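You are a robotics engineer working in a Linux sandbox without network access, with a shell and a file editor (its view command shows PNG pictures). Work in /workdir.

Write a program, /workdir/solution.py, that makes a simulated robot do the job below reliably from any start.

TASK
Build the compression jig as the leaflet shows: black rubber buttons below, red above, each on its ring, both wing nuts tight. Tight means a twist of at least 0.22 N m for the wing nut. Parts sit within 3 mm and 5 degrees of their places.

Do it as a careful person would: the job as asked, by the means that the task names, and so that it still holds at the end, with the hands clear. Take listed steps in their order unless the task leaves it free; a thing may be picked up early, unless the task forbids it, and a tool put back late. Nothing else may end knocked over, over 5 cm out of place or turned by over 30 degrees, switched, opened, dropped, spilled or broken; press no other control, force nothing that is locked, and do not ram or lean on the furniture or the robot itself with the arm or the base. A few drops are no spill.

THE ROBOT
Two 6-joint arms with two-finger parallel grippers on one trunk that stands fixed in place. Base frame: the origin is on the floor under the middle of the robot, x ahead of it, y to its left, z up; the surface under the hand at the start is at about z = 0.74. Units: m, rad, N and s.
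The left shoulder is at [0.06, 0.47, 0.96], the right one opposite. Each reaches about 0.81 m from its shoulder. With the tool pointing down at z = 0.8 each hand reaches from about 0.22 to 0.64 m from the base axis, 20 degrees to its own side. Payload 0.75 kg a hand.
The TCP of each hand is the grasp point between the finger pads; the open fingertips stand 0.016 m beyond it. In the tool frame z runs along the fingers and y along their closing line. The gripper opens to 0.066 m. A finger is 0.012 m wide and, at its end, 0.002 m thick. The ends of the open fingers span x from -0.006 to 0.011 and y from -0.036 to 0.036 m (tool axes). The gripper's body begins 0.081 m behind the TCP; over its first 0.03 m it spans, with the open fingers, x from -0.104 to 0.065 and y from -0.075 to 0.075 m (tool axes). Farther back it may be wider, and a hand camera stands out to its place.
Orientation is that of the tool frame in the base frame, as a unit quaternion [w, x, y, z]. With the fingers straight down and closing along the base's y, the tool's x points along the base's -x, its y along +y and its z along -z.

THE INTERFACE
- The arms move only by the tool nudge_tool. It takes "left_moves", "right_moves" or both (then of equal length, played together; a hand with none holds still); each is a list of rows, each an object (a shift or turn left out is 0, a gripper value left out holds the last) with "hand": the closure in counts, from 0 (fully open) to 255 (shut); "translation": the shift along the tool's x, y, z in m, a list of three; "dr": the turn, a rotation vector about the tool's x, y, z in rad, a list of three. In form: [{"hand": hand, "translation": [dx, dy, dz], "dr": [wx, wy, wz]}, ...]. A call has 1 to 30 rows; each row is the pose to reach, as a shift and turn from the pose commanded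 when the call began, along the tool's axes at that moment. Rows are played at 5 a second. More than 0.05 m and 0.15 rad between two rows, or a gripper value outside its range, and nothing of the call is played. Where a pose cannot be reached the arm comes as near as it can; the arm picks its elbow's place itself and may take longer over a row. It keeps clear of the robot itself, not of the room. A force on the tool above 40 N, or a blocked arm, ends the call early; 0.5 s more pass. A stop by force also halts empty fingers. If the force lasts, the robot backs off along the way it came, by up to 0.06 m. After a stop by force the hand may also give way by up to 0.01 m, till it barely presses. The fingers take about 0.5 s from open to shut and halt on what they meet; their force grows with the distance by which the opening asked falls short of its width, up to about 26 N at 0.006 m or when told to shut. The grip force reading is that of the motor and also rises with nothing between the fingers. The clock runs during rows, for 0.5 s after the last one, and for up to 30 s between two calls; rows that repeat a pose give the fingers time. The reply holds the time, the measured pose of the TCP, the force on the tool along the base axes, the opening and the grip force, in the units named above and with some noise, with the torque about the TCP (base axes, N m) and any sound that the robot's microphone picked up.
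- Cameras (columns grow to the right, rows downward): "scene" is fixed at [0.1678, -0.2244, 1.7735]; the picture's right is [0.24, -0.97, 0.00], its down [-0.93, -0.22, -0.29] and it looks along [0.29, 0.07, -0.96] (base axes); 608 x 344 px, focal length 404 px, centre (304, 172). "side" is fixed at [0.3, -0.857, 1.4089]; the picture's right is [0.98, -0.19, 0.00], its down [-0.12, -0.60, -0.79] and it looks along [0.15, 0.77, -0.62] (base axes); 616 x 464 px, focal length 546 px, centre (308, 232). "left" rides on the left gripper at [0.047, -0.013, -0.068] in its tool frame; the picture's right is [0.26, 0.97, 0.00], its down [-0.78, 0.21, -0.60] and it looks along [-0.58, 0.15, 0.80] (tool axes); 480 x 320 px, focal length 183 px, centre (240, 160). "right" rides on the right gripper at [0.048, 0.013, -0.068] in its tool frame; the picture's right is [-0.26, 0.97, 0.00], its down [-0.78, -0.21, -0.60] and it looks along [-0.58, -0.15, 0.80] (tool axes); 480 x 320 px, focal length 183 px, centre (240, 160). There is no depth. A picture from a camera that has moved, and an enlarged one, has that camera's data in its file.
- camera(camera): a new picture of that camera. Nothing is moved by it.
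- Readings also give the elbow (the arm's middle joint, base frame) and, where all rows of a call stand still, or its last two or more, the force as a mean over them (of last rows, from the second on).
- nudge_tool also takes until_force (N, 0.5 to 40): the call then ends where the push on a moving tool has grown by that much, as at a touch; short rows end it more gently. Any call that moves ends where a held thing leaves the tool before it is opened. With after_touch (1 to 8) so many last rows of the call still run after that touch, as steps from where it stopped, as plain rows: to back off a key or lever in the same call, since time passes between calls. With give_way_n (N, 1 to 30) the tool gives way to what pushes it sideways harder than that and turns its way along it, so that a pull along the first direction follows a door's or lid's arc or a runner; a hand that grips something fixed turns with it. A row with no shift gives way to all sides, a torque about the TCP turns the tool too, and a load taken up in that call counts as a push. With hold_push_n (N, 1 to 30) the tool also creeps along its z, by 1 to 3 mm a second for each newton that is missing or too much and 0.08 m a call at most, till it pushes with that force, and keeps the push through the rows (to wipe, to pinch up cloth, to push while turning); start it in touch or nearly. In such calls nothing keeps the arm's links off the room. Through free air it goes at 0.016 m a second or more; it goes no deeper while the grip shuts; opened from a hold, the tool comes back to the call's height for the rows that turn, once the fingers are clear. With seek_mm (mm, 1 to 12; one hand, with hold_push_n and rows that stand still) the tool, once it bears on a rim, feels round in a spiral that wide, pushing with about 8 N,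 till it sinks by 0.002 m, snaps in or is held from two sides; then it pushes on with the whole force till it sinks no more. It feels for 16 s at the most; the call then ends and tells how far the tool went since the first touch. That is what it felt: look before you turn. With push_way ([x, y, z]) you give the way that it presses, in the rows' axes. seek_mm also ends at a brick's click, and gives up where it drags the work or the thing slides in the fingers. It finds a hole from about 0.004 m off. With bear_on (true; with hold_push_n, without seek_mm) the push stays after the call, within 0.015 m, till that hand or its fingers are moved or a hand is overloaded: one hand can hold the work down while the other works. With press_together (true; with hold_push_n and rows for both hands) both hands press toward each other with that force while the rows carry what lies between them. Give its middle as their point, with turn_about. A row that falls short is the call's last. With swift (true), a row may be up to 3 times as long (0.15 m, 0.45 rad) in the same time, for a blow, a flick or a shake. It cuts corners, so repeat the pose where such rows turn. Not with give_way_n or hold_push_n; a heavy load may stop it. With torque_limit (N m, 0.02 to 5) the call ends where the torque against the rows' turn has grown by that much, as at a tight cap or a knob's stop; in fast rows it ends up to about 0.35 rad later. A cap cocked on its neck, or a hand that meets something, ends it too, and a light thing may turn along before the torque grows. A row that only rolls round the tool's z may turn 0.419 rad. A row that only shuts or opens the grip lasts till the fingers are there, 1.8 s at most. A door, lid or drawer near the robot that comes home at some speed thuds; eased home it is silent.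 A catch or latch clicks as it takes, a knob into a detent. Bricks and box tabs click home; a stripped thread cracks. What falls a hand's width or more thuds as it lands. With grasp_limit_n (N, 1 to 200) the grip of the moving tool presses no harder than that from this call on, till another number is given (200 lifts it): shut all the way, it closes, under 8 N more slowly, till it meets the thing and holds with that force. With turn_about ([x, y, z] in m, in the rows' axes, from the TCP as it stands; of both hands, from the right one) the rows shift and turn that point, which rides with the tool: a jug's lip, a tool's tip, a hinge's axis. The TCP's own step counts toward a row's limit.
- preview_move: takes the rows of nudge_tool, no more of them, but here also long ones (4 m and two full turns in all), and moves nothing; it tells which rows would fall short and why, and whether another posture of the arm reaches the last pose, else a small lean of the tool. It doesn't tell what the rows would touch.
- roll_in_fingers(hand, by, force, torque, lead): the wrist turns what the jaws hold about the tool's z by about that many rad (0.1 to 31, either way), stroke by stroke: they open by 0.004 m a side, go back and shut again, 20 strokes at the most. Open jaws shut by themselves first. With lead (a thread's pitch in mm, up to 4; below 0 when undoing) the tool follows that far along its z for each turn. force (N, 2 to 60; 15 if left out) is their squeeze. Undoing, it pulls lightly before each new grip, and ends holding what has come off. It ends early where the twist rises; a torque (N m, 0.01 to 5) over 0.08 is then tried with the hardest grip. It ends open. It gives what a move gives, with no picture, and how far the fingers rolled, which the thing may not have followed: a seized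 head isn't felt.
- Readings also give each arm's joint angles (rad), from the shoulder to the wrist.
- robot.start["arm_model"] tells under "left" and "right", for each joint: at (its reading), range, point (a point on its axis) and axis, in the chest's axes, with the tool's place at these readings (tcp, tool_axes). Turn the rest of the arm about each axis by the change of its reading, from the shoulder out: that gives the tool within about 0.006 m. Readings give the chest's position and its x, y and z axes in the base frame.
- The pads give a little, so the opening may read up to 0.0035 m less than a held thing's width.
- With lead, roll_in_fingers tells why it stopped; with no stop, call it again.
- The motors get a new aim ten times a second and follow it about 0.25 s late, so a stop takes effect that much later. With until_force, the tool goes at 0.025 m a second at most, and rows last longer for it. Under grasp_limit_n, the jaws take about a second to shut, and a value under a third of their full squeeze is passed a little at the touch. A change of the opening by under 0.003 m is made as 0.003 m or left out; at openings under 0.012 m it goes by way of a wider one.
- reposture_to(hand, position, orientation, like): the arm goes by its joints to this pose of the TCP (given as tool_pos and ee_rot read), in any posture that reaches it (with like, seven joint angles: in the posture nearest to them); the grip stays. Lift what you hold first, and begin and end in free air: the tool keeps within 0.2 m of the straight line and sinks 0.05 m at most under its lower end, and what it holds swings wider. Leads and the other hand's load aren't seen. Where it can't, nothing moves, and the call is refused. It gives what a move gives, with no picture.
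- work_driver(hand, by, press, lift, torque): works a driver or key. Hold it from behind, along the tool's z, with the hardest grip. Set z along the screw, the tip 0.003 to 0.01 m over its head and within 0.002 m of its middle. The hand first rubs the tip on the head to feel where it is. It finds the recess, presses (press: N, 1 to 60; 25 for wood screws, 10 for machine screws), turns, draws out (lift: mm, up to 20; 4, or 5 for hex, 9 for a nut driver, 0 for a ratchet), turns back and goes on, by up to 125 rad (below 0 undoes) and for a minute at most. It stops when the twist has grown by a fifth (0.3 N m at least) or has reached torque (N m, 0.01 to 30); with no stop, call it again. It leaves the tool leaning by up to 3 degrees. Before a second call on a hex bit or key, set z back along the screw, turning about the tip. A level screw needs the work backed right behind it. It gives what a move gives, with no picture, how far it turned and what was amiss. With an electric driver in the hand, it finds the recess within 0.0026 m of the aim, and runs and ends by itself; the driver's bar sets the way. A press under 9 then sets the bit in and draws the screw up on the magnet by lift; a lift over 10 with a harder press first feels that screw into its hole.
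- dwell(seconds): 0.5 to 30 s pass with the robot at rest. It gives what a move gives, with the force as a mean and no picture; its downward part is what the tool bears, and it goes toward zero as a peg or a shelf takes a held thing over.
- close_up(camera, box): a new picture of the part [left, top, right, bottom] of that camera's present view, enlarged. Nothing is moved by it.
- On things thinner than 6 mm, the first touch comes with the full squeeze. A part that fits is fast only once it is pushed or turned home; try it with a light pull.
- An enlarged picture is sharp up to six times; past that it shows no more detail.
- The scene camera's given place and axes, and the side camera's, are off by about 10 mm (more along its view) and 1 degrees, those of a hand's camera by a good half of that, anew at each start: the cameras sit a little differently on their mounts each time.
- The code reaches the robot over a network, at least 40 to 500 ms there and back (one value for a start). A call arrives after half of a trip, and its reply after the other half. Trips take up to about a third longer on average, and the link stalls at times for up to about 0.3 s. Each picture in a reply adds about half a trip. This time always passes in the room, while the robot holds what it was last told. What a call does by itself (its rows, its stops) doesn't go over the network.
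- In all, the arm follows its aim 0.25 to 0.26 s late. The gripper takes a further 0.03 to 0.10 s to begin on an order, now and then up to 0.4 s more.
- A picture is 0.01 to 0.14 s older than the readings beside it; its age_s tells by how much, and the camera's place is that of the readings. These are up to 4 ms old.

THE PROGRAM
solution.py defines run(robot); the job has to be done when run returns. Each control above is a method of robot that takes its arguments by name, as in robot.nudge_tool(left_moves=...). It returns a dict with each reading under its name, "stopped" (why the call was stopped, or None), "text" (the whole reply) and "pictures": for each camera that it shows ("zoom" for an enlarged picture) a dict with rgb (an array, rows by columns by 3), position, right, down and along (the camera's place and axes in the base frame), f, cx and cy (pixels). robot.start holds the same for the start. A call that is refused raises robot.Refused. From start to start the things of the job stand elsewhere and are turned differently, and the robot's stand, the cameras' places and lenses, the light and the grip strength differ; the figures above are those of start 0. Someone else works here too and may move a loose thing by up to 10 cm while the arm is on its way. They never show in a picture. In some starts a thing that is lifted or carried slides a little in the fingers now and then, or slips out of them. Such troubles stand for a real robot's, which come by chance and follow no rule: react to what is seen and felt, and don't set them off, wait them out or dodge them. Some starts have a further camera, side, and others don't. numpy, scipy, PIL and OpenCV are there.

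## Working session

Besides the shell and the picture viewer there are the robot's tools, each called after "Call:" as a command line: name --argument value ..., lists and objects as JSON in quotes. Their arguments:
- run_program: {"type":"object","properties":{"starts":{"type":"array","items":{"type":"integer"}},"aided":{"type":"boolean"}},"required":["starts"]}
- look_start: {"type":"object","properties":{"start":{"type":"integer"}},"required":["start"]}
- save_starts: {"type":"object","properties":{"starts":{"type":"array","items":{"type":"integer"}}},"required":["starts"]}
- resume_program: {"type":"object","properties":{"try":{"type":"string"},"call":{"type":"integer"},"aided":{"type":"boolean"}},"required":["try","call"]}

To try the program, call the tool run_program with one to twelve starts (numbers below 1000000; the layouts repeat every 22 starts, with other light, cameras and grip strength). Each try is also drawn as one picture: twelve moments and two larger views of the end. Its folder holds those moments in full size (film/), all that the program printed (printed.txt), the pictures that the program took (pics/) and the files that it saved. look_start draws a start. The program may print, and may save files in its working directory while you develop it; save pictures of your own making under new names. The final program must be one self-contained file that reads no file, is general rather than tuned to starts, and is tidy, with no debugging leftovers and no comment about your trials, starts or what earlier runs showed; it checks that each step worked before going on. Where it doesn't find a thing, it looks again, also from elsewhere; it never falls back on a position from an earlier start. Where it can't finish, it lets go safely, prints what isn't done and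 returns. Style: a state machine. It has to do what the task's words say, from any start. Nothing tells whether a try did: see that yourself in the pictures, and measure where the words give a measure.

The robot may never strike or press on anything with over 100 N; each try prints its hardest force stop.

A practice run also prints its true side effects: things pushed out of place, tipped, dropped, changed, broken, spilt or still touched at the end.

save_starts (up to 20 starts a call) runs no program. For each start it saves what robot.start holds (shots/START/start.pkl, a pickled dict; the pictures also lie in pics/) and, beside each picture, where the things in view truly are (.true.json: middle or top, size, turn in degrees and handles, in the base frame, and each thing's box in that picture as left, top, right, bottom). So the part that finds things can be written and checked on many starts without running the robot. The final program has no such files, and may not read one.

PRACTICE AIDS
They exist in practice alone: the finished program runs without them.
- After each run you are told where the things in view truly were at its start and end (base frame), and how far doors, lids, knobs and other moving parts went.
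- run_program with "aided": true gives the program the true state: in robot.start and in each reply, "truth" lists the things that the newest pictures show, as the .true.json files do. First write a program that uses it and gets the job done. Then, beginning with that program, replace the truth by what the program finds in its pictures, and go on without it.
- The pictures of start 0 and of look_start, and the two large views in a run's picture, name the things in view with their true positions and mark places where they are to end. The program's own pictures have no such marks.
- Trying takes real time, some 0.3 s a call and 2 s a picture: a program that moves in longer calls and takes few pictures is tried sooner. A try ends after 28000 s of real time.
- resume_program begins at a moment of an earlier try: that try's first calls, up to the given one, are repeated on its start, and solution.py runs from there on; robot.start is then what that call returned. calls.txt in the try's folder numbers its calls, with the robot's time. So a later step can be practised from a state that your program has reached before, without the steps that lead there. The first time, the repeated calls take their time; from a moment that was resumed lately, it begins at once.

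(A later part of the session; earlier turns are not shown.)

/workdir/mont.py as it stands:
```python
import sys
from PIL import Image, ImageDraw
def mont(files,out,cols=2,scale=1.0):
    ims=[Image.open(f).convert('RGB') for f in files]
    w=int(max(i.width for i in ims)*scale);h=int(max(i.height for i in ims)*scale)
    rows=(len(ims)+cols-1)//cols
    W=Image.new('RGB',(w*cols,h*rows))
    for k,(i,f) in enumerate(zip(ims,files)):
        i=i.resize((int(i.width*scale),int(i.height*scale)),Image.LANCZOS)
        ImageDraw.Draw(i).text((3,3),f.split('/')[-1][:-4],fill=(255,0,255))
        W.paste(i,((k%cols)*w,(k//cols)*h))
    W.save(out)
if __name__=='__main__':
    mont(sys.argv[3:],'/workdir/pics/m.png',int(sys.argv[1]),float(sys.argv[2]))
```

```bash
cd /workdir; for s in 0 4; do grep -E "RESULT|shut|held|Error" runs/022_start$s/trace.txt | cut -c1-120 | awk '{$1="";print}' | tail -36; done
```

```text
 #57 shut w37.2 miss [4.4 2.5 0.7]
 #58 STOP nudge_tool stopped in row 4 (right hand): the held thing left the tool; the commanded pose is now the me
 #58 !! SETBACK the right arm was stopped: stopped in row 4 (right hand): the held thing left the tool; the commande
 #58 RESULT FAIL 35 6 5 2 e held thing left the tool; the commanded pose is now the measured one
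 #70 shut w39.0 miss [4.5 0.9 0.6]
 #72 held nut trust0.78 H[ 3.2 -0. 11. ] pitch91 w39.0 notruth
 #72 RESULT ok 35 10 5 2 lean-35
 #83 shut w38.7 miss [0.4 1.4 0.2]
 #85 held nut trust0.78 H[ 3.9 -0.1 10.5] pitch92 w38.7 notruth
 #85 RESULT ok 35 15 5 2 lean-35
 #98 shut w39.5 miss [1.7 0.3 0.4]
 #100 held nut trust0.78 H[ 2.5 -0.1 11.4] pitch91 w39.5 notruth
 #100 RESULT ok 35 6 2 2 lean-35
 #112 shut w39.0 miss [2.6 0.9 0.9]
 #114 held nut trust0.78 H[ 1.3 -0.1 12.3] pitch92 w39.0 notruth
 #114 RESULT ok 35 10 2 3.5 lean-35
 #126 shut w39.3 miss [2.8 1.4 0.4]
 #128 held nut trust0.78 H[ 2.4 -0. 11.5] pitch90 w39.3 notruth
 #128 RESULT ok 35 6 5 3.5 lean-35
 #139 shut w39.3 miss [2.6 0.7 0.1]
 #141 held nut trust0.82 H[ 2.6 0. 10.4] pitch107 w39.3 notruth
 #141 RESULT ok 20 6 5 2 lean-20
 #147 RESULT FAIL 20 10 2 3.5 no hold
 #158 shut w39.0 miss [4.5 0.7 0.4]
 #160 held nut trust0.80 H[ 0.7 -0.1 13.4] pitch86 w39.0 notruth
 #160 RESULT ok 40 10 5 3.5 lean-40
 #170 shut w38.5 miss [ 0.1 -0.2 0.7]
 #172 held nut trust0.80 H[ 2.9 0.2 11.6] pitch87 w38.5 notruth
 #172 RESULT ok 40 25 2 3.5 lean-40
 #184 shut w39.5 miss [ 2.5 -0.8 0.4]
 #186 held nut trust0.78 H[ 1.2 -0.1 12.5] pitch90 w39.5 notruth
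 #186 RESULT ok 35 6 5 2 lean-35
 #56 STOP nudge_tool stopped in row 1 (right hand): the held thing left the tool; the commanded pose is now the me
 #59 shut w14.6 miss [3.6 0.7 1.8]
 #59 RESULT FAIL 35 6 5 2 the fingers have missed the nut
 #70 shut w39.0 miss [ 0.1 -0.3 -3.8]
 #72 held nut trust0.80 H[ 2.6 -0.1 5.8] pitch-37 w39.0 err[3.3 4.1 1.7] tilt3/0
 #72 RESULT ok 35 10 5 2 lean-35
 #84 shut w38.7 miss [ 0.7 -0.9 -3.6]
 #86 held nut trust0.77 H[ 2.7 -0.1 5.5] pitch-37 w38.7 err[2.8 4.8 1.4] tilt2/0
 #86 RESULT ok 35 15 5 2 lean-35
 #98 shut w39.2 miss [-1.4 -1.2 -3.7]
 #100 held nut trust0.80 H[ 2.1 -0.1 6.2] pitch-37 w39.2 err[2.7 4.2 2. ] tilt2/0
 #100 RESULT ok 35 6 2 2 lean-35
 #111 shut w39.0 miss [-0.5 -0.6 -3.6]
 #113 held nut trust0.79 H[ 2.9 -0.1 7.7] pitch-37 w39.0 err[2.5 5. 1.6] tilt2/0
 #113 RESULT ok 35 10 2 3.5 lean-35
 #125 shut w39.2 miss [-0.1 1.3 -4.8]
 #127 held nut trust0.79 H[ 2.1 -0.1 7.2] pitch-35 w39.2 err[2.7 4.7 1.2] tilt1/0
 #127 RESULT ok 35 6 5 3.5 lean-35
 #138 shut w39.2 miss [-0.4 -0.6 -3.6]
 #140 held nut trust0.87 H[ 3.1 -0.1 5. ] pitch-23 w39.2 err[3.3 3.9 1.7] tilt3/0
 #140 RESULT ok 20 6 5 2 lean-20
 #151 shut w39.0 miss [-0.2 0.4 -1.9]
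 #153 held nut trust0.85 H[ 3.7 -0.2 8. ] pitch-22 w39.0 err[3.4 4.4 1.8] tilt3/0
 #153 RESULT ok 20 10 2 3.5 lean-20
 #166 shut w39.0 miss [-0.8 -0.2 -5.1]
 #168 held nut trust0.81 H[ 1.6 -0.1 7.2] pitch-43 w39.0 err[3.2 4.5 0.9] tilt4/0
 #168 RESULT ok 40 10 5 3.5 lean-40
 #178 shut w38.6 miss [-0.3 -1.4 -3.4]
 #180 held nut trust0.78 H[ 2.9 -0.1 8.3] pitch-44 w38.6 err[3.2 5.4 0.8] tilt4/1
 #180 RESULT ok 40 25 2 3.5 lean-40
 #191 shut w39.2 miss [ 0.8 0.5 -3.6]
 #193 held nut trust0.76 H[ 2.5 -0.2 5.6] pitch-37 w39.2 err[3.2 4.1 2.4] tilt2/1
 #193 RESULT ok 35 6 5 2 lean-35
```

```bash
cd /workdir/runs; ls 022_start0/s00[4-8]*nut* 022_start4/s00[4-7]*nut* | tr '\n' ' '; python ../mont.py 4 0.64 $(ls 022_start0/s00[4-7]*nut* | head -6) $(ls 022_start4/s00[4-7]*nut* | head -4) $(ls 022_start0/s01[23]*shut* | head -2); sed -n '/^5[2-9] /p' 022_start4/full.txt | cut -c1-150;  sed -n '/^5[2-9] /p' 022_start0/full.txt | cut -c1-150
```

```text
022_start0/s0052_loose_nut.jpg 022_start0/s0057_shut_nut.jpg 022_start0/s0061_loose_nut.jpg 022_start0/s0064_loose_nut.jpg 022_start0/s0070_shut_nut.jpg 022_start0/s0072_held_nut.jpg 022_start0/s0076_loose_nut.jpg 022_start0/s0078_loose_nut.jpg 022_start0/s0085_held_nut.jpg 022_start0/s0089_loose_nut.jpg 022_start4/s0052_loose_nut.jpg 022_start4/s0059_shut_nut.jpg 022_start4/s0062_loose_nut.jpg 022_start4/s0065_loose_nut.jpg 022_start4/s0070_shut_nut.jpg 022_start4/s0072_held_nut.jpg 022_start4/s0076_loose_nut.jpg 022_start4/s0078_loose_nut.jpg 53 91.5 r 6 p [523.8, -164.8, 783.4] F [-1.1, -1.2, -1.6] T [0.04, -0.12, -0.01] w 49.0 q [0.522, 0.67, 0.0, 1.662, 0.586, 0.302, -0.857] 
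54 93.7 r 8 p [525.2, -160.7, 765.6] F [1.3, 1.6, 2.6] T [0.04, 0.06, -0.03] w 49.0 q [0.524, 0.719, 0.0, 1.649, 0.717, 0.271, -0.993] 
55 95.3 r 1 p [525.7, -160.6, 765.6] F [5.6, 4.8, 3.5] T [-0.02, 0.07, 0.07] w 31.8 q [0.524, 0.719, 0.0, 1.651, 0.733, 0.264, -1.009] 
56 97.1 r 1 p [525.9, -161.8, 766.5] F [1.0, -0.5, -0.4] T [0.01, -0.05, 0.01] w 18.6 q [0.522, 0.717, 0.0, 1.653, 0.728, 0.264, -1.004] stopped in ro
57 97.9 r 1 p [525.7, -162.3, 766.1] F [-2.0, -1.2, 0.3] T [0.04, -0.05, -0.01] w 14.6 q [0.522, 0.717, 0.0, 1.653, 0.714, 0.264, -0.995] 
58 98.7 r 1 p [525.8, -162.3, 766.1] F [-1.6, -1.1, -0.3] T [0.0, -0.02, 0.01] w 14.6 q [0.524, 0.717, 0.0, 1.653, 0.712, 0.264, -0.995] 
53 92.0 r 6 p [520.6, -235.5, 790.8] F [-3.1, -1.1, 0.5] T [-0.01, -0.17, -0.01] w 48.9 q [0.305, 0.621, 0.0, 1.749, 0.969, 0.541, -1.705] 
54 94.3 r 8 p [525.6, -234.8, 771.2] F [-2.0, -0.5, 3.6] T [0.12, 0.06, -0.11] w 48.9 q [0.305, 0.677, 0.0, 1.73, 1.035, 0.515, -1.765] 
55 96.1 r 1 p [525.0, -233.6, 771.1] F [3.1, -0.7, 5.5] T [0.16, 0.32, 0.14] w 37.2 q [0.307, 0.677, 0.0, 1.731, 1.04, 0.515, -1.778] 
56 96.9 r 1 p [525.0, -233.6, 771.1] F [1.8, -0.5, 5.2] T [0.12, 0.33, 0.15] w 37.2 q [0.307, 0.677, 0.0, 1.731, 1.04, 0.515, -1.778] 
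58 99.7 r 8 p [524.3, -233.2, 792.7] F [-0.2, 1.4, 0.7] T [-0.09, -0.02, -0.08] w 7.0 q [0.307, 0.627, 0.0, 1.735, 0.974, 0.545, -1.695] stopped in ro
59 101.3 r 3 p [523.4, -233.6, 792.3] F [-3.2, -1.3, -0.1] T [0.01, -0.1, 0.0] w 48.9 q [0.307, 0.627, 0.0, 1.735, 0.965, 0.546, -1.689] 
```

View /workdir/pics/m.png

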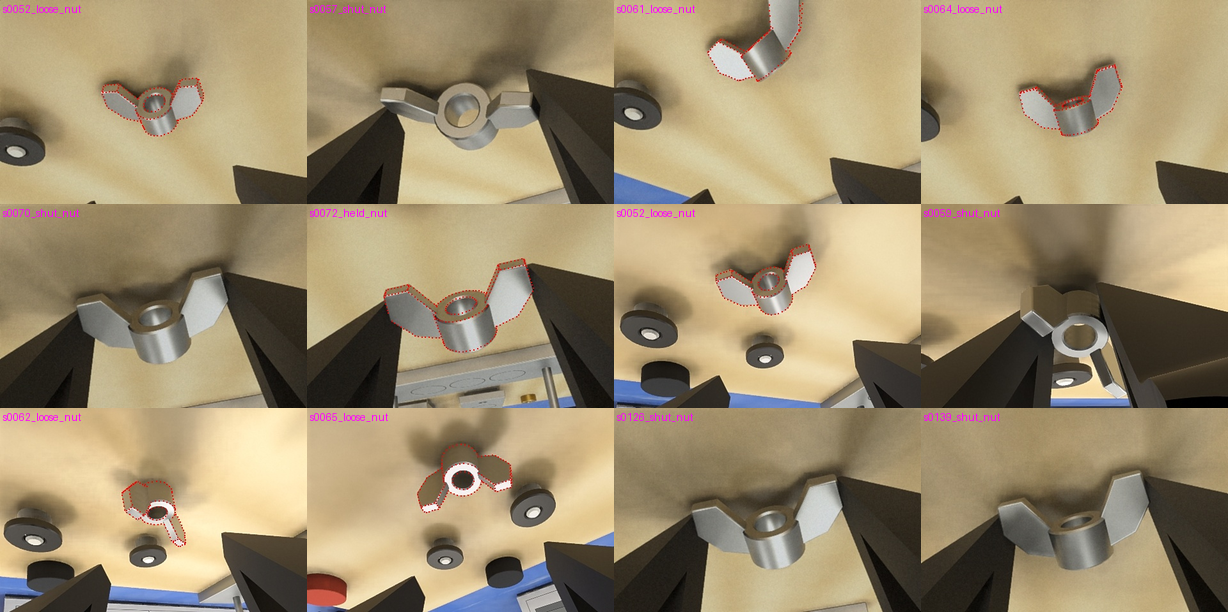

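```bash
cd /workdir/runs; for s in 5 1; do echo == $s; awk '/CHOOSE nut/{f=1} f' 022_start$s/trace.txt | grep -vE "settled|FETCH|SURVEY|RECOVER|CHOOSE|STOP " | awk '{$1="";print}' | cut -c1-135; done
```

```text
== 5
 #50 DRAG
 #50 right shift [-74.9 -40.4] from [444.5 -33.5 1. ]
 #52 base base trust0.93 [445. -34.2 763.8] err[-8. -1.2] yaw0.2
 #55 shut w7.6 miss [ 0.1 -0.2 2.1]
 #60 base base trust0.95 [371.3 -65.5 764.7] err[-7.7 -1.5] yaw0.0
 #62 loose nut trust0.78 [ 507.8 -111.7 759. ] err[-8.2 -0.7 -1. ] tilt87/90
 #62 take nut right grip 1 lean0 q [0.7 1.1 0.8 0. 1.3 0.8]
 #68 shut w37.9 miss [ 0.3 1.1 -0.8]
 #70 held nut trust0.75 H[5.4 0. 7. ] pitch-88 w37.9 err[-7.1 -0. -0.7] tilt88/90
 #70 SET_DOWN
 #70 lean0 q [0.2 0.4 2.2 0. 0.6 0.2]
 #72 held nut trust0.75 H[5.3 0. 7. ] pitch-88 w37.9 err[-4.2 -0.6 -0. ] tilt88/90
 #77 loose nut trust0.81 [ 383.2 -408.1 758.9] err[-4.8 -0.1 -1.1] tilt87/90
 #79 loose nut trust0.76 [ 383.4 -408.5 757.6] err[-4.6 -0.5 -2.4] tilt90/90
 #79 take nut right grip 1 lean35 q [0.1 0.7 1.6 0.1 1.4 0.1]
 #84 shut w38.3 miss [ 1. 2.2 -0.9]
 #86 held nut trust0.82 H[ 5.7 0.2 10.7] pitch-56 w38.3 err[-3.5 -0.6 -0.7] tilt89/90
 #86 SET_DOWN
 #86 lean-35 q [ 0.2 0.7 1.6 0.6 0.3 -0.9]
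 #88 held nut trust0.77 H[ 6. 0.3 10.7] pitch-57 w38.2 err[-7.1 1.2 -1.6] tilt22/21
 #93 loose nut trust0.86 [ 607.9 -309.3 760.1] err[-7.1 0.7 -1.9] tilt2/0
 #95 loose nut trust0.74 [ 607.9 -309. 757.8] err[-7.1 1. -4.2] tilt1/0
 #97 loose nut trust0.82 [ 608.2 -309.3 759.5] err[-6.8 0.7 -2.5] tilt2/0
 #99 loose nut trust0.75 [ 610.2 -308.7 758.2] err[-4.8 1.3 -3.8] tilt0/0
 #101 loose nut trust0.82 [ 608.1 -309.5 760.1] err[-6.9 0.5 -1.9] tilt1/0
 #103 loose nut trust0.73 [ 608. -310. 758.6] err[-7. 0. -3.4] tilt1/0
 #103 !! SETBACK no way is found to pick up the nut
 #113 survey 2 [('nut', [623.0, -399.0, 760.0], 79), ('nut', [505.0, 67.0, 760.0], 84)] base [371.6 -64.5 15. ]
 #115 !! SETBACK the nut is not where it was
 #115 loose nut trust0.34 [498.6 81.6 763.5] notruth
 #125 survey 2 [('nut', [623.0, -399.0, 760.0], 79), ('nut', [590.0, 68.0, 760.0], 77)] base [371.6 -64.5 15. ]
 #127 !! SETBACK the nut is not where it was
 #127 loose nut trust0.39 [576.6 67.6 762.8] notruth
 #137 survey 2 [('nut', [623.0, -399.0, 760.0], 79), ('nut', [591.0, 220.0, 758.0], 65)] base [371.6 -64.5 14.9]
 #139 loose nut trust0.76 [ 623. -398. 755.7] notruth
 #139 take nut right grip 1 lean-5 q [ 0.1 1. 1. 0.1 1.1 -0.7]
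 #146 shut w37.4 miss [ 2.2 -0.8 -2.7]
 #148 held nut trust0.74 H[ 8.1 -0.1 7.5] pitch-85 w37.4 notruth
 #148 SET_DOWN
 #148 lean5 q [0.6 0.5 1.9 0. 0.8 0.1]
 #150 held nut trust0.71 H[ 8. -0.1 8.1] pitch-85 w37.4 notruth
 #156 loose nut trust0.63 [ 360.5 -262.3 762.9] notruth
 #158 loose nut trust0.56 [ 361.7 -262.1 757.7] notruth
 #158 take nut right grip 4 lean-10 q [ 0.6 0.4 2.1 0.2 0.5 -0.6]
 #164 !! SETBACK the fingers do not get down to the nut
 #174 survey 2 [('nut', [361.0, -263.0, 760.0], 79), ('nut', [505.0, 219.0, 759.0], 65)] base [371.7 -64.4 15. ]
 #176 !! SETBACK the nut is not where it was
 #176 loose nut trust0.43 [513.6 212.1 763.3] notruth
 #176 STOPPED BY OPTS
 #176 END cpu 36
== 1
 #51 DRAG
 #51 right shift [-45.5 -89.3] from [517.3 -91.9 89.8]
 #53 base base trust0.94 [517.4 -91.7 763.3] err[ 2.4 -1.7] yaw0.1
 #57 shut w7.8 miss [0.7 0.7 1.3]
 #62 base base trust0.96 [ 481.1 -177.9 764.3] err[ 3.1 -1.9] yaw0.6
 #64 loose nut trust0.80 [ 625.2 -233.3 758.7] err[ 1.2 -1.3 -1.3] tilt87/90
 #64 take nut right grip 1 lean-40 q [ 0.5 0.8 1.5 -0.8 0.2 1. ]
 #69 shut w38.6 miss [ 3.5 -1. 0.1]
 #71 held nut trust0.88 H[4. 0.2 9.4] pitch51 w38.6 err[ 1.1 -1.9 -0.8] tilt88/90
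 #71 SET_DOWN
 #71 lean30 q [0.3 0.7 1.7 0.1 1.3 0.2]
 #72 !! SETBACK the right arm was stopped: stopped in row 8 (right hand): the held thing left the tool; the commanded pose is now the m
 #83 survey 2 [('nut', [599.0, -92.0, 760.0], 89), ('nut', [520.0, -312.0, 760.0], 88)] base [ 480.2 -178.4 75.3]
 #85 loose nut trust0.78 [ 521.2 -311.1 757.5] err[ 3.2 -0.1 -2.5] tilt86/90
 #85 take nut right grip 1 lean25 q [ 0.4 1. 1. -0.2 1.5 -0.5]
 #90 shut w38.6 miss [1.1 0.9 0.4]
 #92 held nut trust0.84 H[5.6 0.4 9.9] pitch-61 w38.6 err[ 2.8 -0.3 0.6] tilt86/90
 #92 SET_DOWN
 #92 lean-40 q [-0.1 1.1 0.9 0.7 1.3 -1.9]
 #94 held nut trust0.87 H[6. 0.5 9.5] pitch-61 w38.6 err[ 1.1 -1.9 0.1] tilt21/26
 #99 loose nut trust0.82 [ 620.8 -415.1 761.9] err[ 1.8 -2.1 -0.1] tilt1/0
 #101 loose nut trust0.74 [ 622.3 -414.2 761.3] err[ 3.3 -1.2 -0.7] tilt1/0
 #101 take nut right grip 0 lean0 q [0.1 1. 0.9 0. 1.2 0.4]
 #105 !! SETBACK the fingers do not get down to the nut
 #115 survey 2 [('nut', [600.0, -91.0, 760.0], 88), ('nut', [597.0, 216.0, 759.0], 70)] base [ 480.3 -178.4 75.3]
 #117 !! SETBACK the nut is not where it was
 #117 loose nut trust0.40 [602.2 226.8 758.8] notruth
 #127 survey 2 [('nut', [600.0, -91.0, 760.0], 88), ('nut', [609.0, 65.0, 760.0], 82)] base [ 480.3 -178.4 75.3]
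 #129 loose nut trust0.86 [597.1 -92. 761.5] notruth
 #131 loose nut trust0.73 [598.4 -92. 759.3] notruth
 #131 take nut right grip 5 lean-30 q [ 0.5 1.1 0.8 0.5 1. -1.2]
 #136 shut w11.0 miss [-0.7 0.5 0.3]
 #138 held nut trust0.78 H[-5.1 -9.2 15.8] pitch-20 w11.0 notruth
 #138 SET_DOWN
 #138 lean-10 q [ 1.1 1. 0.9 -0.1 1.1 0.7]
 #140 held nut trust0.87 H[-5.4 -9.2 15.6] pitch-21 w11.0 notruth
 #145 loose nut trust0.78 [373.3 36.6 761.5] notruth
 #149 loose nut trust0.77 [375. 35.5 762.1] notruth
 #149 take nut left grip 1 lean25 q [ 1.1 1.1 0.9 -0.4 1.4 -1. ]
 #155 shut w38.6 miss [ 1.6 -0.1 -1.1]
 #157 held nut trust0.85 H[ 3.7 -0.1 8.1] pitch-61 w38.6 notruth
 #157 SET_DOWN
 #157 lean-40 q [ 1. 1.1 1. 0. 0.4 -0.1]
 #159 held nut trust0.85 H[ 3.6 -0.2 8.5] pitch-61 w38.6 notruth inbase[46.1 76.8 17.8]
 #161 !! SETBACK the left arm was stopped: stopped in row 6 (left hand): the held thing left the tool; the commanded pose is now the me
 #173 survey 2 [('nut', [609.0, 64.0, 760.0], 82), ('nut', [512.0, 217.0, 759.0], 70)] base [ 480.3 -178.4 75.3]
 #175 !! SETBACK the nut is not where it was
 #175 loose nut trust0.47 [503.7 210.6 764.9] notruth
 #175 STOPPED BY OPTS
 #175 END cpu 32
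```

```bash
cd /workdir; wc -l src/*.py; ls runs | tail -20; cat src/50_survey.py
```

```text
   104 src/10_geometry.py
   307 src/20_arm.py
   282 src/30_view.py
    90 src/40_parts.py
   279 src/50_survey.py
   359 src/60_plan.py
   234 src/70_sight.py
   483 src/80_build.py
  2138 total
017_start7
017_start8
018_start0
018_start5
019_start0
019_start1
019_start4
019_start5
020_start0
020_start1
020_start4
020_start5
021_start0
021_start1
021_start4
021_start5
022_start0
022_start1
022_start4
022_start5


# ---------------------------------------------------------------- finding things

LYING, PROPPED = spin(0, PI / 2), spin(0, 124 * DEG)
FLAT_SPREAD = [6 * MM, 6 * MM, 2 * MM, DEG, DEG, 0.3]
LOOSE_SPREAD = [6 * MM, 6 * MM, 2.5 * MM, 0.25, 0.25, 0.3]


def headings(step, full=360):
    return spin(2, np.arange(0, full, step) * DEG)


def resting_poses(kind, place, ground):
    """The ways in which a part may lie at this place: flat, on its side, or leaning on a step nearby."""
    if kind in ("base", "plate"):
        return [laid(kind, R, place, ground.under(place)) for R in headings(3, 180)]
    if kind == "nut":
        lying = headings(15) @ LYING
        level = [*headings(15, 180), *lying, *headings(15) @ PROPPED,
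                 *lying @ spin(2, 17 * DEG), *lying @ spin(2, -17 * DEG)]
        leaning = lying
    elif kind == "washer":
        level = leaning = [np.eye(3)]
    else:
        level, leaning = [np.eye(3), *headings(15, 180) @ LYING], [np.eye(3)]
    ways = headings(15)[..., 0]
    near, around = ground.under(place + 4 * MM * ways), ground.under(place + 15 * MM * ways)
    poses = [laid(kind, R, place, height) for height in {near.min(), near.max()} for R in level]
    if 5 * MM < np.ptp(around):
        downhill = unit((around < around.max() - 5 * MM) @ ways)
        for tilt in (20, 33, 46):
            for swing in (0,) if kind == "nut" else (-30, -15, 0, 15, 30):
                turn = rot_exp(np.cross(UP, spin(2, swing * DEG) @ downhill) * tilt * DEG)
                poses += [laid(kind, turn @ R, place, around.min()) for R in leaning]
    return poses


def locate(view, kind, place, reach, ground, others=(), reaches=(8, 5, 3, 2)):
    """The best fit of a part that rests within reach of a place; None if there is none."""
    fits, room = [], {True: 3, False: 5}
    for _, T in view.search(SHAPES[kind], resting_poses(kind, place, ground), reach, others):
        flat, corners = bool(lean_of(T) < 3 * DEG), Thing(kind, T).corners
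        if room[flat] and np.quantile(ground.under(corners) - corners[:, 2], 0.85) < 6 * MM:
            room[flat] -= 1
            fit = Fit([(view, SHAPES[kind], others)], T, FLAT_SPREAD if flat else LOOSE_SPREAD, reaches=reaches)
            fits.append((fit.trust + 0.04 * flat, len(fits), fit))
    return max(fits)[2] if fits else None


def ring_mean(mask, inner, outer):
    """The mean of a mask between two distances (cells) from each cell."""
    distance = np.hypot(*np.mgrid[-outer:outer + 1, -outer:outer + 1])
    kernel = ((distance >= inner) & (distance <= outer)).astype(np.float32)
    return cv2.filter2D(mask.astype(np.float32), -1, kernel / kernel.sum())


class Overview:
    """Several views joined into a map of the board's surroundings, with colours relative to its wood."""

    HALF = np.array([380, 620])

    def __init__(self, views, board):
        self.views, self.board = views, board
        x, y = np.mgrid[-self.HALF[0]:self.HALF[0], -self.HALF[1]:self.HALF[1]] * MM
        self.points = carry(board, np.stack([x, y, np.full(x.shape, 6 * MM)], -1))
        self.outside = np.maximum(abs(x) - BOARD_HALF[0], abs(y) - BOARD_HALF[1])
        self.source, best = np.full(x.shape, -1), np.zeros(x.shape)
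        colours = np.zeros(self.points.shape, np.float32)
        for number, view in enumerate(views):
            pixels = view.pixels(self.points)
            worth = np.minimum(np.minimum(pixels, view.size - pixels).min(-1), 150) / view.pixel_size(board[:3, 3]) ** 2
            worth[self.shadows(view, view.blockers)] = 0
            wood = (worth > 0) & (self.outside < 0)
            if wood.sum() > 5000:
                seen, better = sample(view.log, pixels), worth > best
                colours[better] = seen[better] - np.median(seen[wood][::7], axis=0)
                self.source[better], best[better] = number, worth[better]
        red, yellow, light = colours[..., 0] - colours[..., 1], colours[..., 1] - colours[..., 2], colours.mean(-1)
        grey = (abs(red + 0.04) < 0.16) & (yellow > -0.36)
        dark, steel = grey & (light < -0.5), grey & (yellow < -0.08) & (light > -0.55)
        self.pale = grey & (light > -0.3) & (self.source >= 0)
        holes = np.minimum(3 * (ring_mean(light, 7, 10) - ring_mean(light, 0, 3)), 0.9) - ring_mean(steel, 14, 18)
        self.masks = {"base": steel, "plate": steel, "nut": steel, "washer": dark, "black": dark,
                      "red": red > 0.3, "spacer": (yellow > 0.1) & (red < 0.25)}
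        self.holes = holes * (ring_mean(light, 6, 9).clip(None, 0) > -0.2)
        self.table = self.table_top(np.dstack([red, yellow]))

    def table_top(self, hues):
        """The cells over the table: those hemmed in by the hue that is found round the board."""
        hue = np.median(hues[(self.outside > 5 * MM) & (self.outside < 25 * MM)], axis=0)
        top = (norm(hues - hue, axis=-1) < 0.22) | (self.outside < 25 * MM)
        top = cv2.morphologyEx(top.astype(np.uint8), cv2.MORPH_CLOSE, np.ones((7, 7), np.uint8))
        outline = max(cv2.findContours(top, cv2.RETR_EXTERNAL, cv2.CHAIN_APPROX_SIMPLE)[0], key=cv2.contourArea)
        return cv2.drawContours(np.zeros_like(top), [outline], 0, 1, -1) > 0

    def shadows(self, view, things):
        """The cells that these (shape, pose) cover in a view."""
        covered = np.zeros(self.source.shape, np.uint8)
        for shape, T in things:
            for solid in shape.solids:
                feet = np.array([view.hit(pixel, self.points[0, 0, 2]) for pixel in view.pixels(carry(T, solid.corners))])
                cells = np.clip(carry(inv(self.board), feet)[:, :2] / MM + self.HALF, -5000, 5000)
                cv2.fillConvexPoly(covered, cv2.convexHull(cells[:, ::-1].astype(np.int32)), 1)
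        return cv2.dilate(covered, np.ones((5, 5), np.uint8)) > 0

    def likeness(self, kind, known):
        """How much each cell looks like the middle of such a part, leaving out the things already known."""
        free = self.table.copy()
        for number, view in enumerate(self.views):
            free &= ~(self.shadows(view, known) & (self.source == number))
        mask = self.masks[kind] & free
        if kind in ("base", "plate"):
            return ring_mean(mask, 0, 45) * (self.outside < 30 * MM)
        if kind == "washer":
            return ring_mean(mask, 6, 10) - ring_mean(mask, 0, 3) - 2 * ring_mean(mask, 15, 19)
        if kind == "nut":
            return 1.5 * ring_mean(mask, 0, 15) - 2 * ring_mean(mask, 26, 32)
        if kind == "spacer":
            return np.maximum(ring_mean(mask, 0, 10) - ring_mean(mask, 15, 19), self.holes * free)
        return ring_mean(mask, 0, 11) - ring_mean(mask, 20, 24)

    def find(self, kind, count, known, ground, decoys=()):
        """The count likeliest parts of a kind; known holds the things that they cannot be."""
        others = [(thing.shape, thing.pose) for thing in known]
        likeness, shape, found = self.likeness(kind, others), SHAPES[kind], []
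        likeness *= np.interp(self.outside, [20 * MM, 120 * MM], [1, 0.5])
        large = shape.radius > 50 * MM
        for _ in range(count + 3):
            cell = np.unravel_index(likeness.argmax(), likeness.shape)
            like, view = likeness[cell], self.views[self.source[cell]]
            if like < 0.1:
                break
            cv2.circle(likeness, (int(cell[1]), int(cell[0])), 40 if large else 20, 0, -1)
            pixel = view.pixels(self.points[cell])
            ray = np.array([view.hit(pixel, level) for level in np.arange(0.82, TABLE, -2 * MM)])
            place = ray[np.argmax(ray[:, 2] - ground.under(ray) < 7 * MM)]
            fit = locate(view, kind, place, 60 * MM if large else 7 * MM, ground, others,
                         reaches=(6, 4, 3, 2) if large else (3, 2, 2))
            if fit and fit.trust > 0.4:
                doubt = sum(norm(fit.pose[:2, 3] - decoy[:2]) < 15 * MM for decoy in decoys)
                found.append((fit.trust + 0.6 * like - 0.4 * doubt, Thing(kind, fit.pose)))
        chosen = []
        for _, thing in sorted(found, key=lambda entry: -entry[0]):
            if all(norm(thing.place - other.place) > (45 if large else 12) * MM for other in chosen):
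                chosen.append(thing)
        return chosen[:count]

    def leaflet(self):
        """The leaflet's stand, known by the lower edge of the large pale sheet behind the board."""
        sheet = self.pale & (self.outside > 4 * MM)
        sheet[:self.HALF[0]] = False
        sheet = cv2.morphologyEx(sheet.astype(np.uint8), cv2.MORPH_OPEN, np.ones((5, 5), np.uint8))
        sheet = cv2.morphologyEx(sheet, cv2.MORPH_CLOSE, np.ones((9, 9), np.uint8))
        outlines = cv2.findContours(sheet, cv2.RETR_EXTERNAL, cv2.CHAIN_APPROX_NONE)[0]
        for outline in sorted(outlines, key=cv2.contourArea, reverse=True)[:3]:
            corners = cv2.approxPolyDP(cv2.convexHull(outline), 6, True)[:, 0, ::-1]
            sides = [(a, b) for a, b in zip(corners, np.roll(corners, 1, 0))
                     if abs(b[1] - a[1]) > 300 and max(a[0], b[0]) < 2 * self.HALF[0] - 10]
            if sides:
                ends = []
                for cell in map(tuple, min(sides, key=lambda side: side[0][0] + side[1][0])):
                    view = self.views[self.source[cell]]
                    ends.append(view.hit(view.pixels(self.points[cell]), TABLE))
                along = ends[1] - ends[0]
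                return Thing("leaflet", pose(np.mean(ends, 0), spin(2, -np.arctan(along[0] / along[1]))))
        return Thing("leaflet", self.board @ pose([BOARD_HALF[0] + 20 * MM, 0, TABLE - BOARD_TOP]))


class Bench:
    """What is known of the things on the table, and the fixed camera that surveys them."""

    def __init__(self, robot):
        self.robot = robot
        self.camera = self.board = self.base = None
        self.fixtures, self.loose, self.decoys = [], [], []
        self.seats, self.built = leaflet_seats(), []

    def jig(self):
        """The parts that are on the base already."""
        return [Thing(seat.kind, self.base.pose @ seat.pose) for seat in self.built]

    def furniture(self):
        return [self.board, Thing("beam", pose()), *self.fixtures]

    def relief(self, without=()):
        return Relief([t for t in self.furniture() + [self.base] + self.jig() + self.loose if t not in without])

    def ground(self):
        """The surfaces that a loose part may rest on."""
        return self.relief(without=self.loose)

    def blockers(self, without=None):
        return [(t.shape, t.pose) for t in [self.base] + self.jig() + self.loose if t is not without]

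    def open_seats(self):
        return [seat for seat in self.seats if seat not in self.built]

    def missing(self, kind):
        return sum(seat.kind == kind for seat in self.open_seats())

    def photograph(self):
        """The fixed camera's whole picture and enlargements that cover the board, which is found at first use."""
        wide = self.robot.camera(camera="scene")["pictures"]["scene"]
        first = self.board is None
        if first:
            camera = pose(wide["position"], proper(np.array([wide["right"], wide["down"], wide["along"]]).T))
            view = View(wide, camera)
            guesses = [pose([0.5, 0, BOARD_TOP], R) for R in spin(2, np.arange(-20, 21, 2) * DEG)]
            board = Fit([(view, BOARD_RIM, ())], view.search(BOARD_RIM, guesses, 0.25)[0][1], [0.03] * 6).pose
        else:
            camera, board = self.camera, self.board.pose
        views = [View(wide, camera)]
        for middle in carry(inv(camera) @ board, [(x, y, 0) for x in (-0.11, 0.11) for y in (-0.3, 0, 0.3)]):
            tile = self.robot.close_up(camera="scene", box=zoom_box(wide, middle, 0.155))
            views.append(View(tile["pictures"]["zoom"], camera))
        if first:
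            fit = Fit([(view, BOARD_RIM, ()) for view in views[1:]], board, [0.03] * 6, reaches=(6, 4, 3, 2))
            if fit.support < 0.5:
                raise Setback("the board is not to be seen")
            self.board = Thing("board", pose([*fit.pose[:2, 3], BOARD_TOP], spin(2, yaw_of(fit.pose))))
            self.camera = self.board.pose @ inv(fit.pose) @ camera
            for view in views:
                view.camera = self.camera
        return views

    def survey(self, load, more_views=()):
        """Finds the base and all the parts that are still loose, except the load of a hand."""
        views = self.photograph() + list(more_views)
        overview = Overview(views, self.board.pose)
        first = not self.fixtures
        self.find_base(overview)
        if first:
            self.fixtures.append(overview.leaflet())
        self.loose = []
        for kind in ("plate", "red", "spacer", "washer", "black", "nut"):
            known = self.jig() + self.loose
            if kind in ("plate", "nut"):
                known += [self.base] + [thing for thing in self.fixtures[1:] if kind == "nut"]
            else:
                known = [thing for thing in known if thing.kind != "plate"]
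            ground = self.ground()
            if first and kind in STANDS:
                ground.fine += np.ptp(SHAPES[STANDS[kind]].corners[:, 2])
            count = self.missing(kind) - bool(load and load.kind == kind)
            found = overview.find(kind, count, known, ground, self.decoys)
            if first and kind in STANDS:
                self.fixtures += [Thing(STANDS[kind], shifted(levelled(t.pose), UP * t.shape.corners[:, 2].min()))
                                  for t in found]
            self.loose += found

    def find_base(self, overview):
        """Looks for the base where it was, and then all over the board."""
        if self.base:
            stack = [(thing.shape, thing.pose) for thing in self.jig()]
            fit = Fit([(view, self.base.shape, stack) for view in overview.views[1:]], self.base.pose,
                      FLAT_SPREAD, reaches=(4, 3, 2))
            if fit.trust > 0.55:
                self.base.pose = on_board(fit.pose)
                return
        found = overview.find("base", 1, [], Relief([Thing("board", self.board.pose @ pose(R=np.diag([1.3, 1.2, 1])))]))
        if not found:
            raise Setback("the base is not to be seen")
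        base = on_board(found[0].pose)
        if self.base and base[:3, 0] @ self.base.pose[:3, 0] < 0:
            base = base @ pose(R=spin(2, PI))
        self.base = Thing("base", base)

    def register(self, base):
        """Shifts all that the fixed camera has told, so that the base is where the hands see it."""
        shift = base @ inv(self.base.pose)
        self.camera = shift @ self.camera
        for thing in [self.board, self.base] + self.fixtures + self.loose:
            thing.pose = shift @ thing.pose


def on_board(base):
    """The pose of the base, set exactly level on the board."""
    return pose([base[0, 3], base[1, 3], BASE_TOP], spin(2, yaw_of(base)))
```

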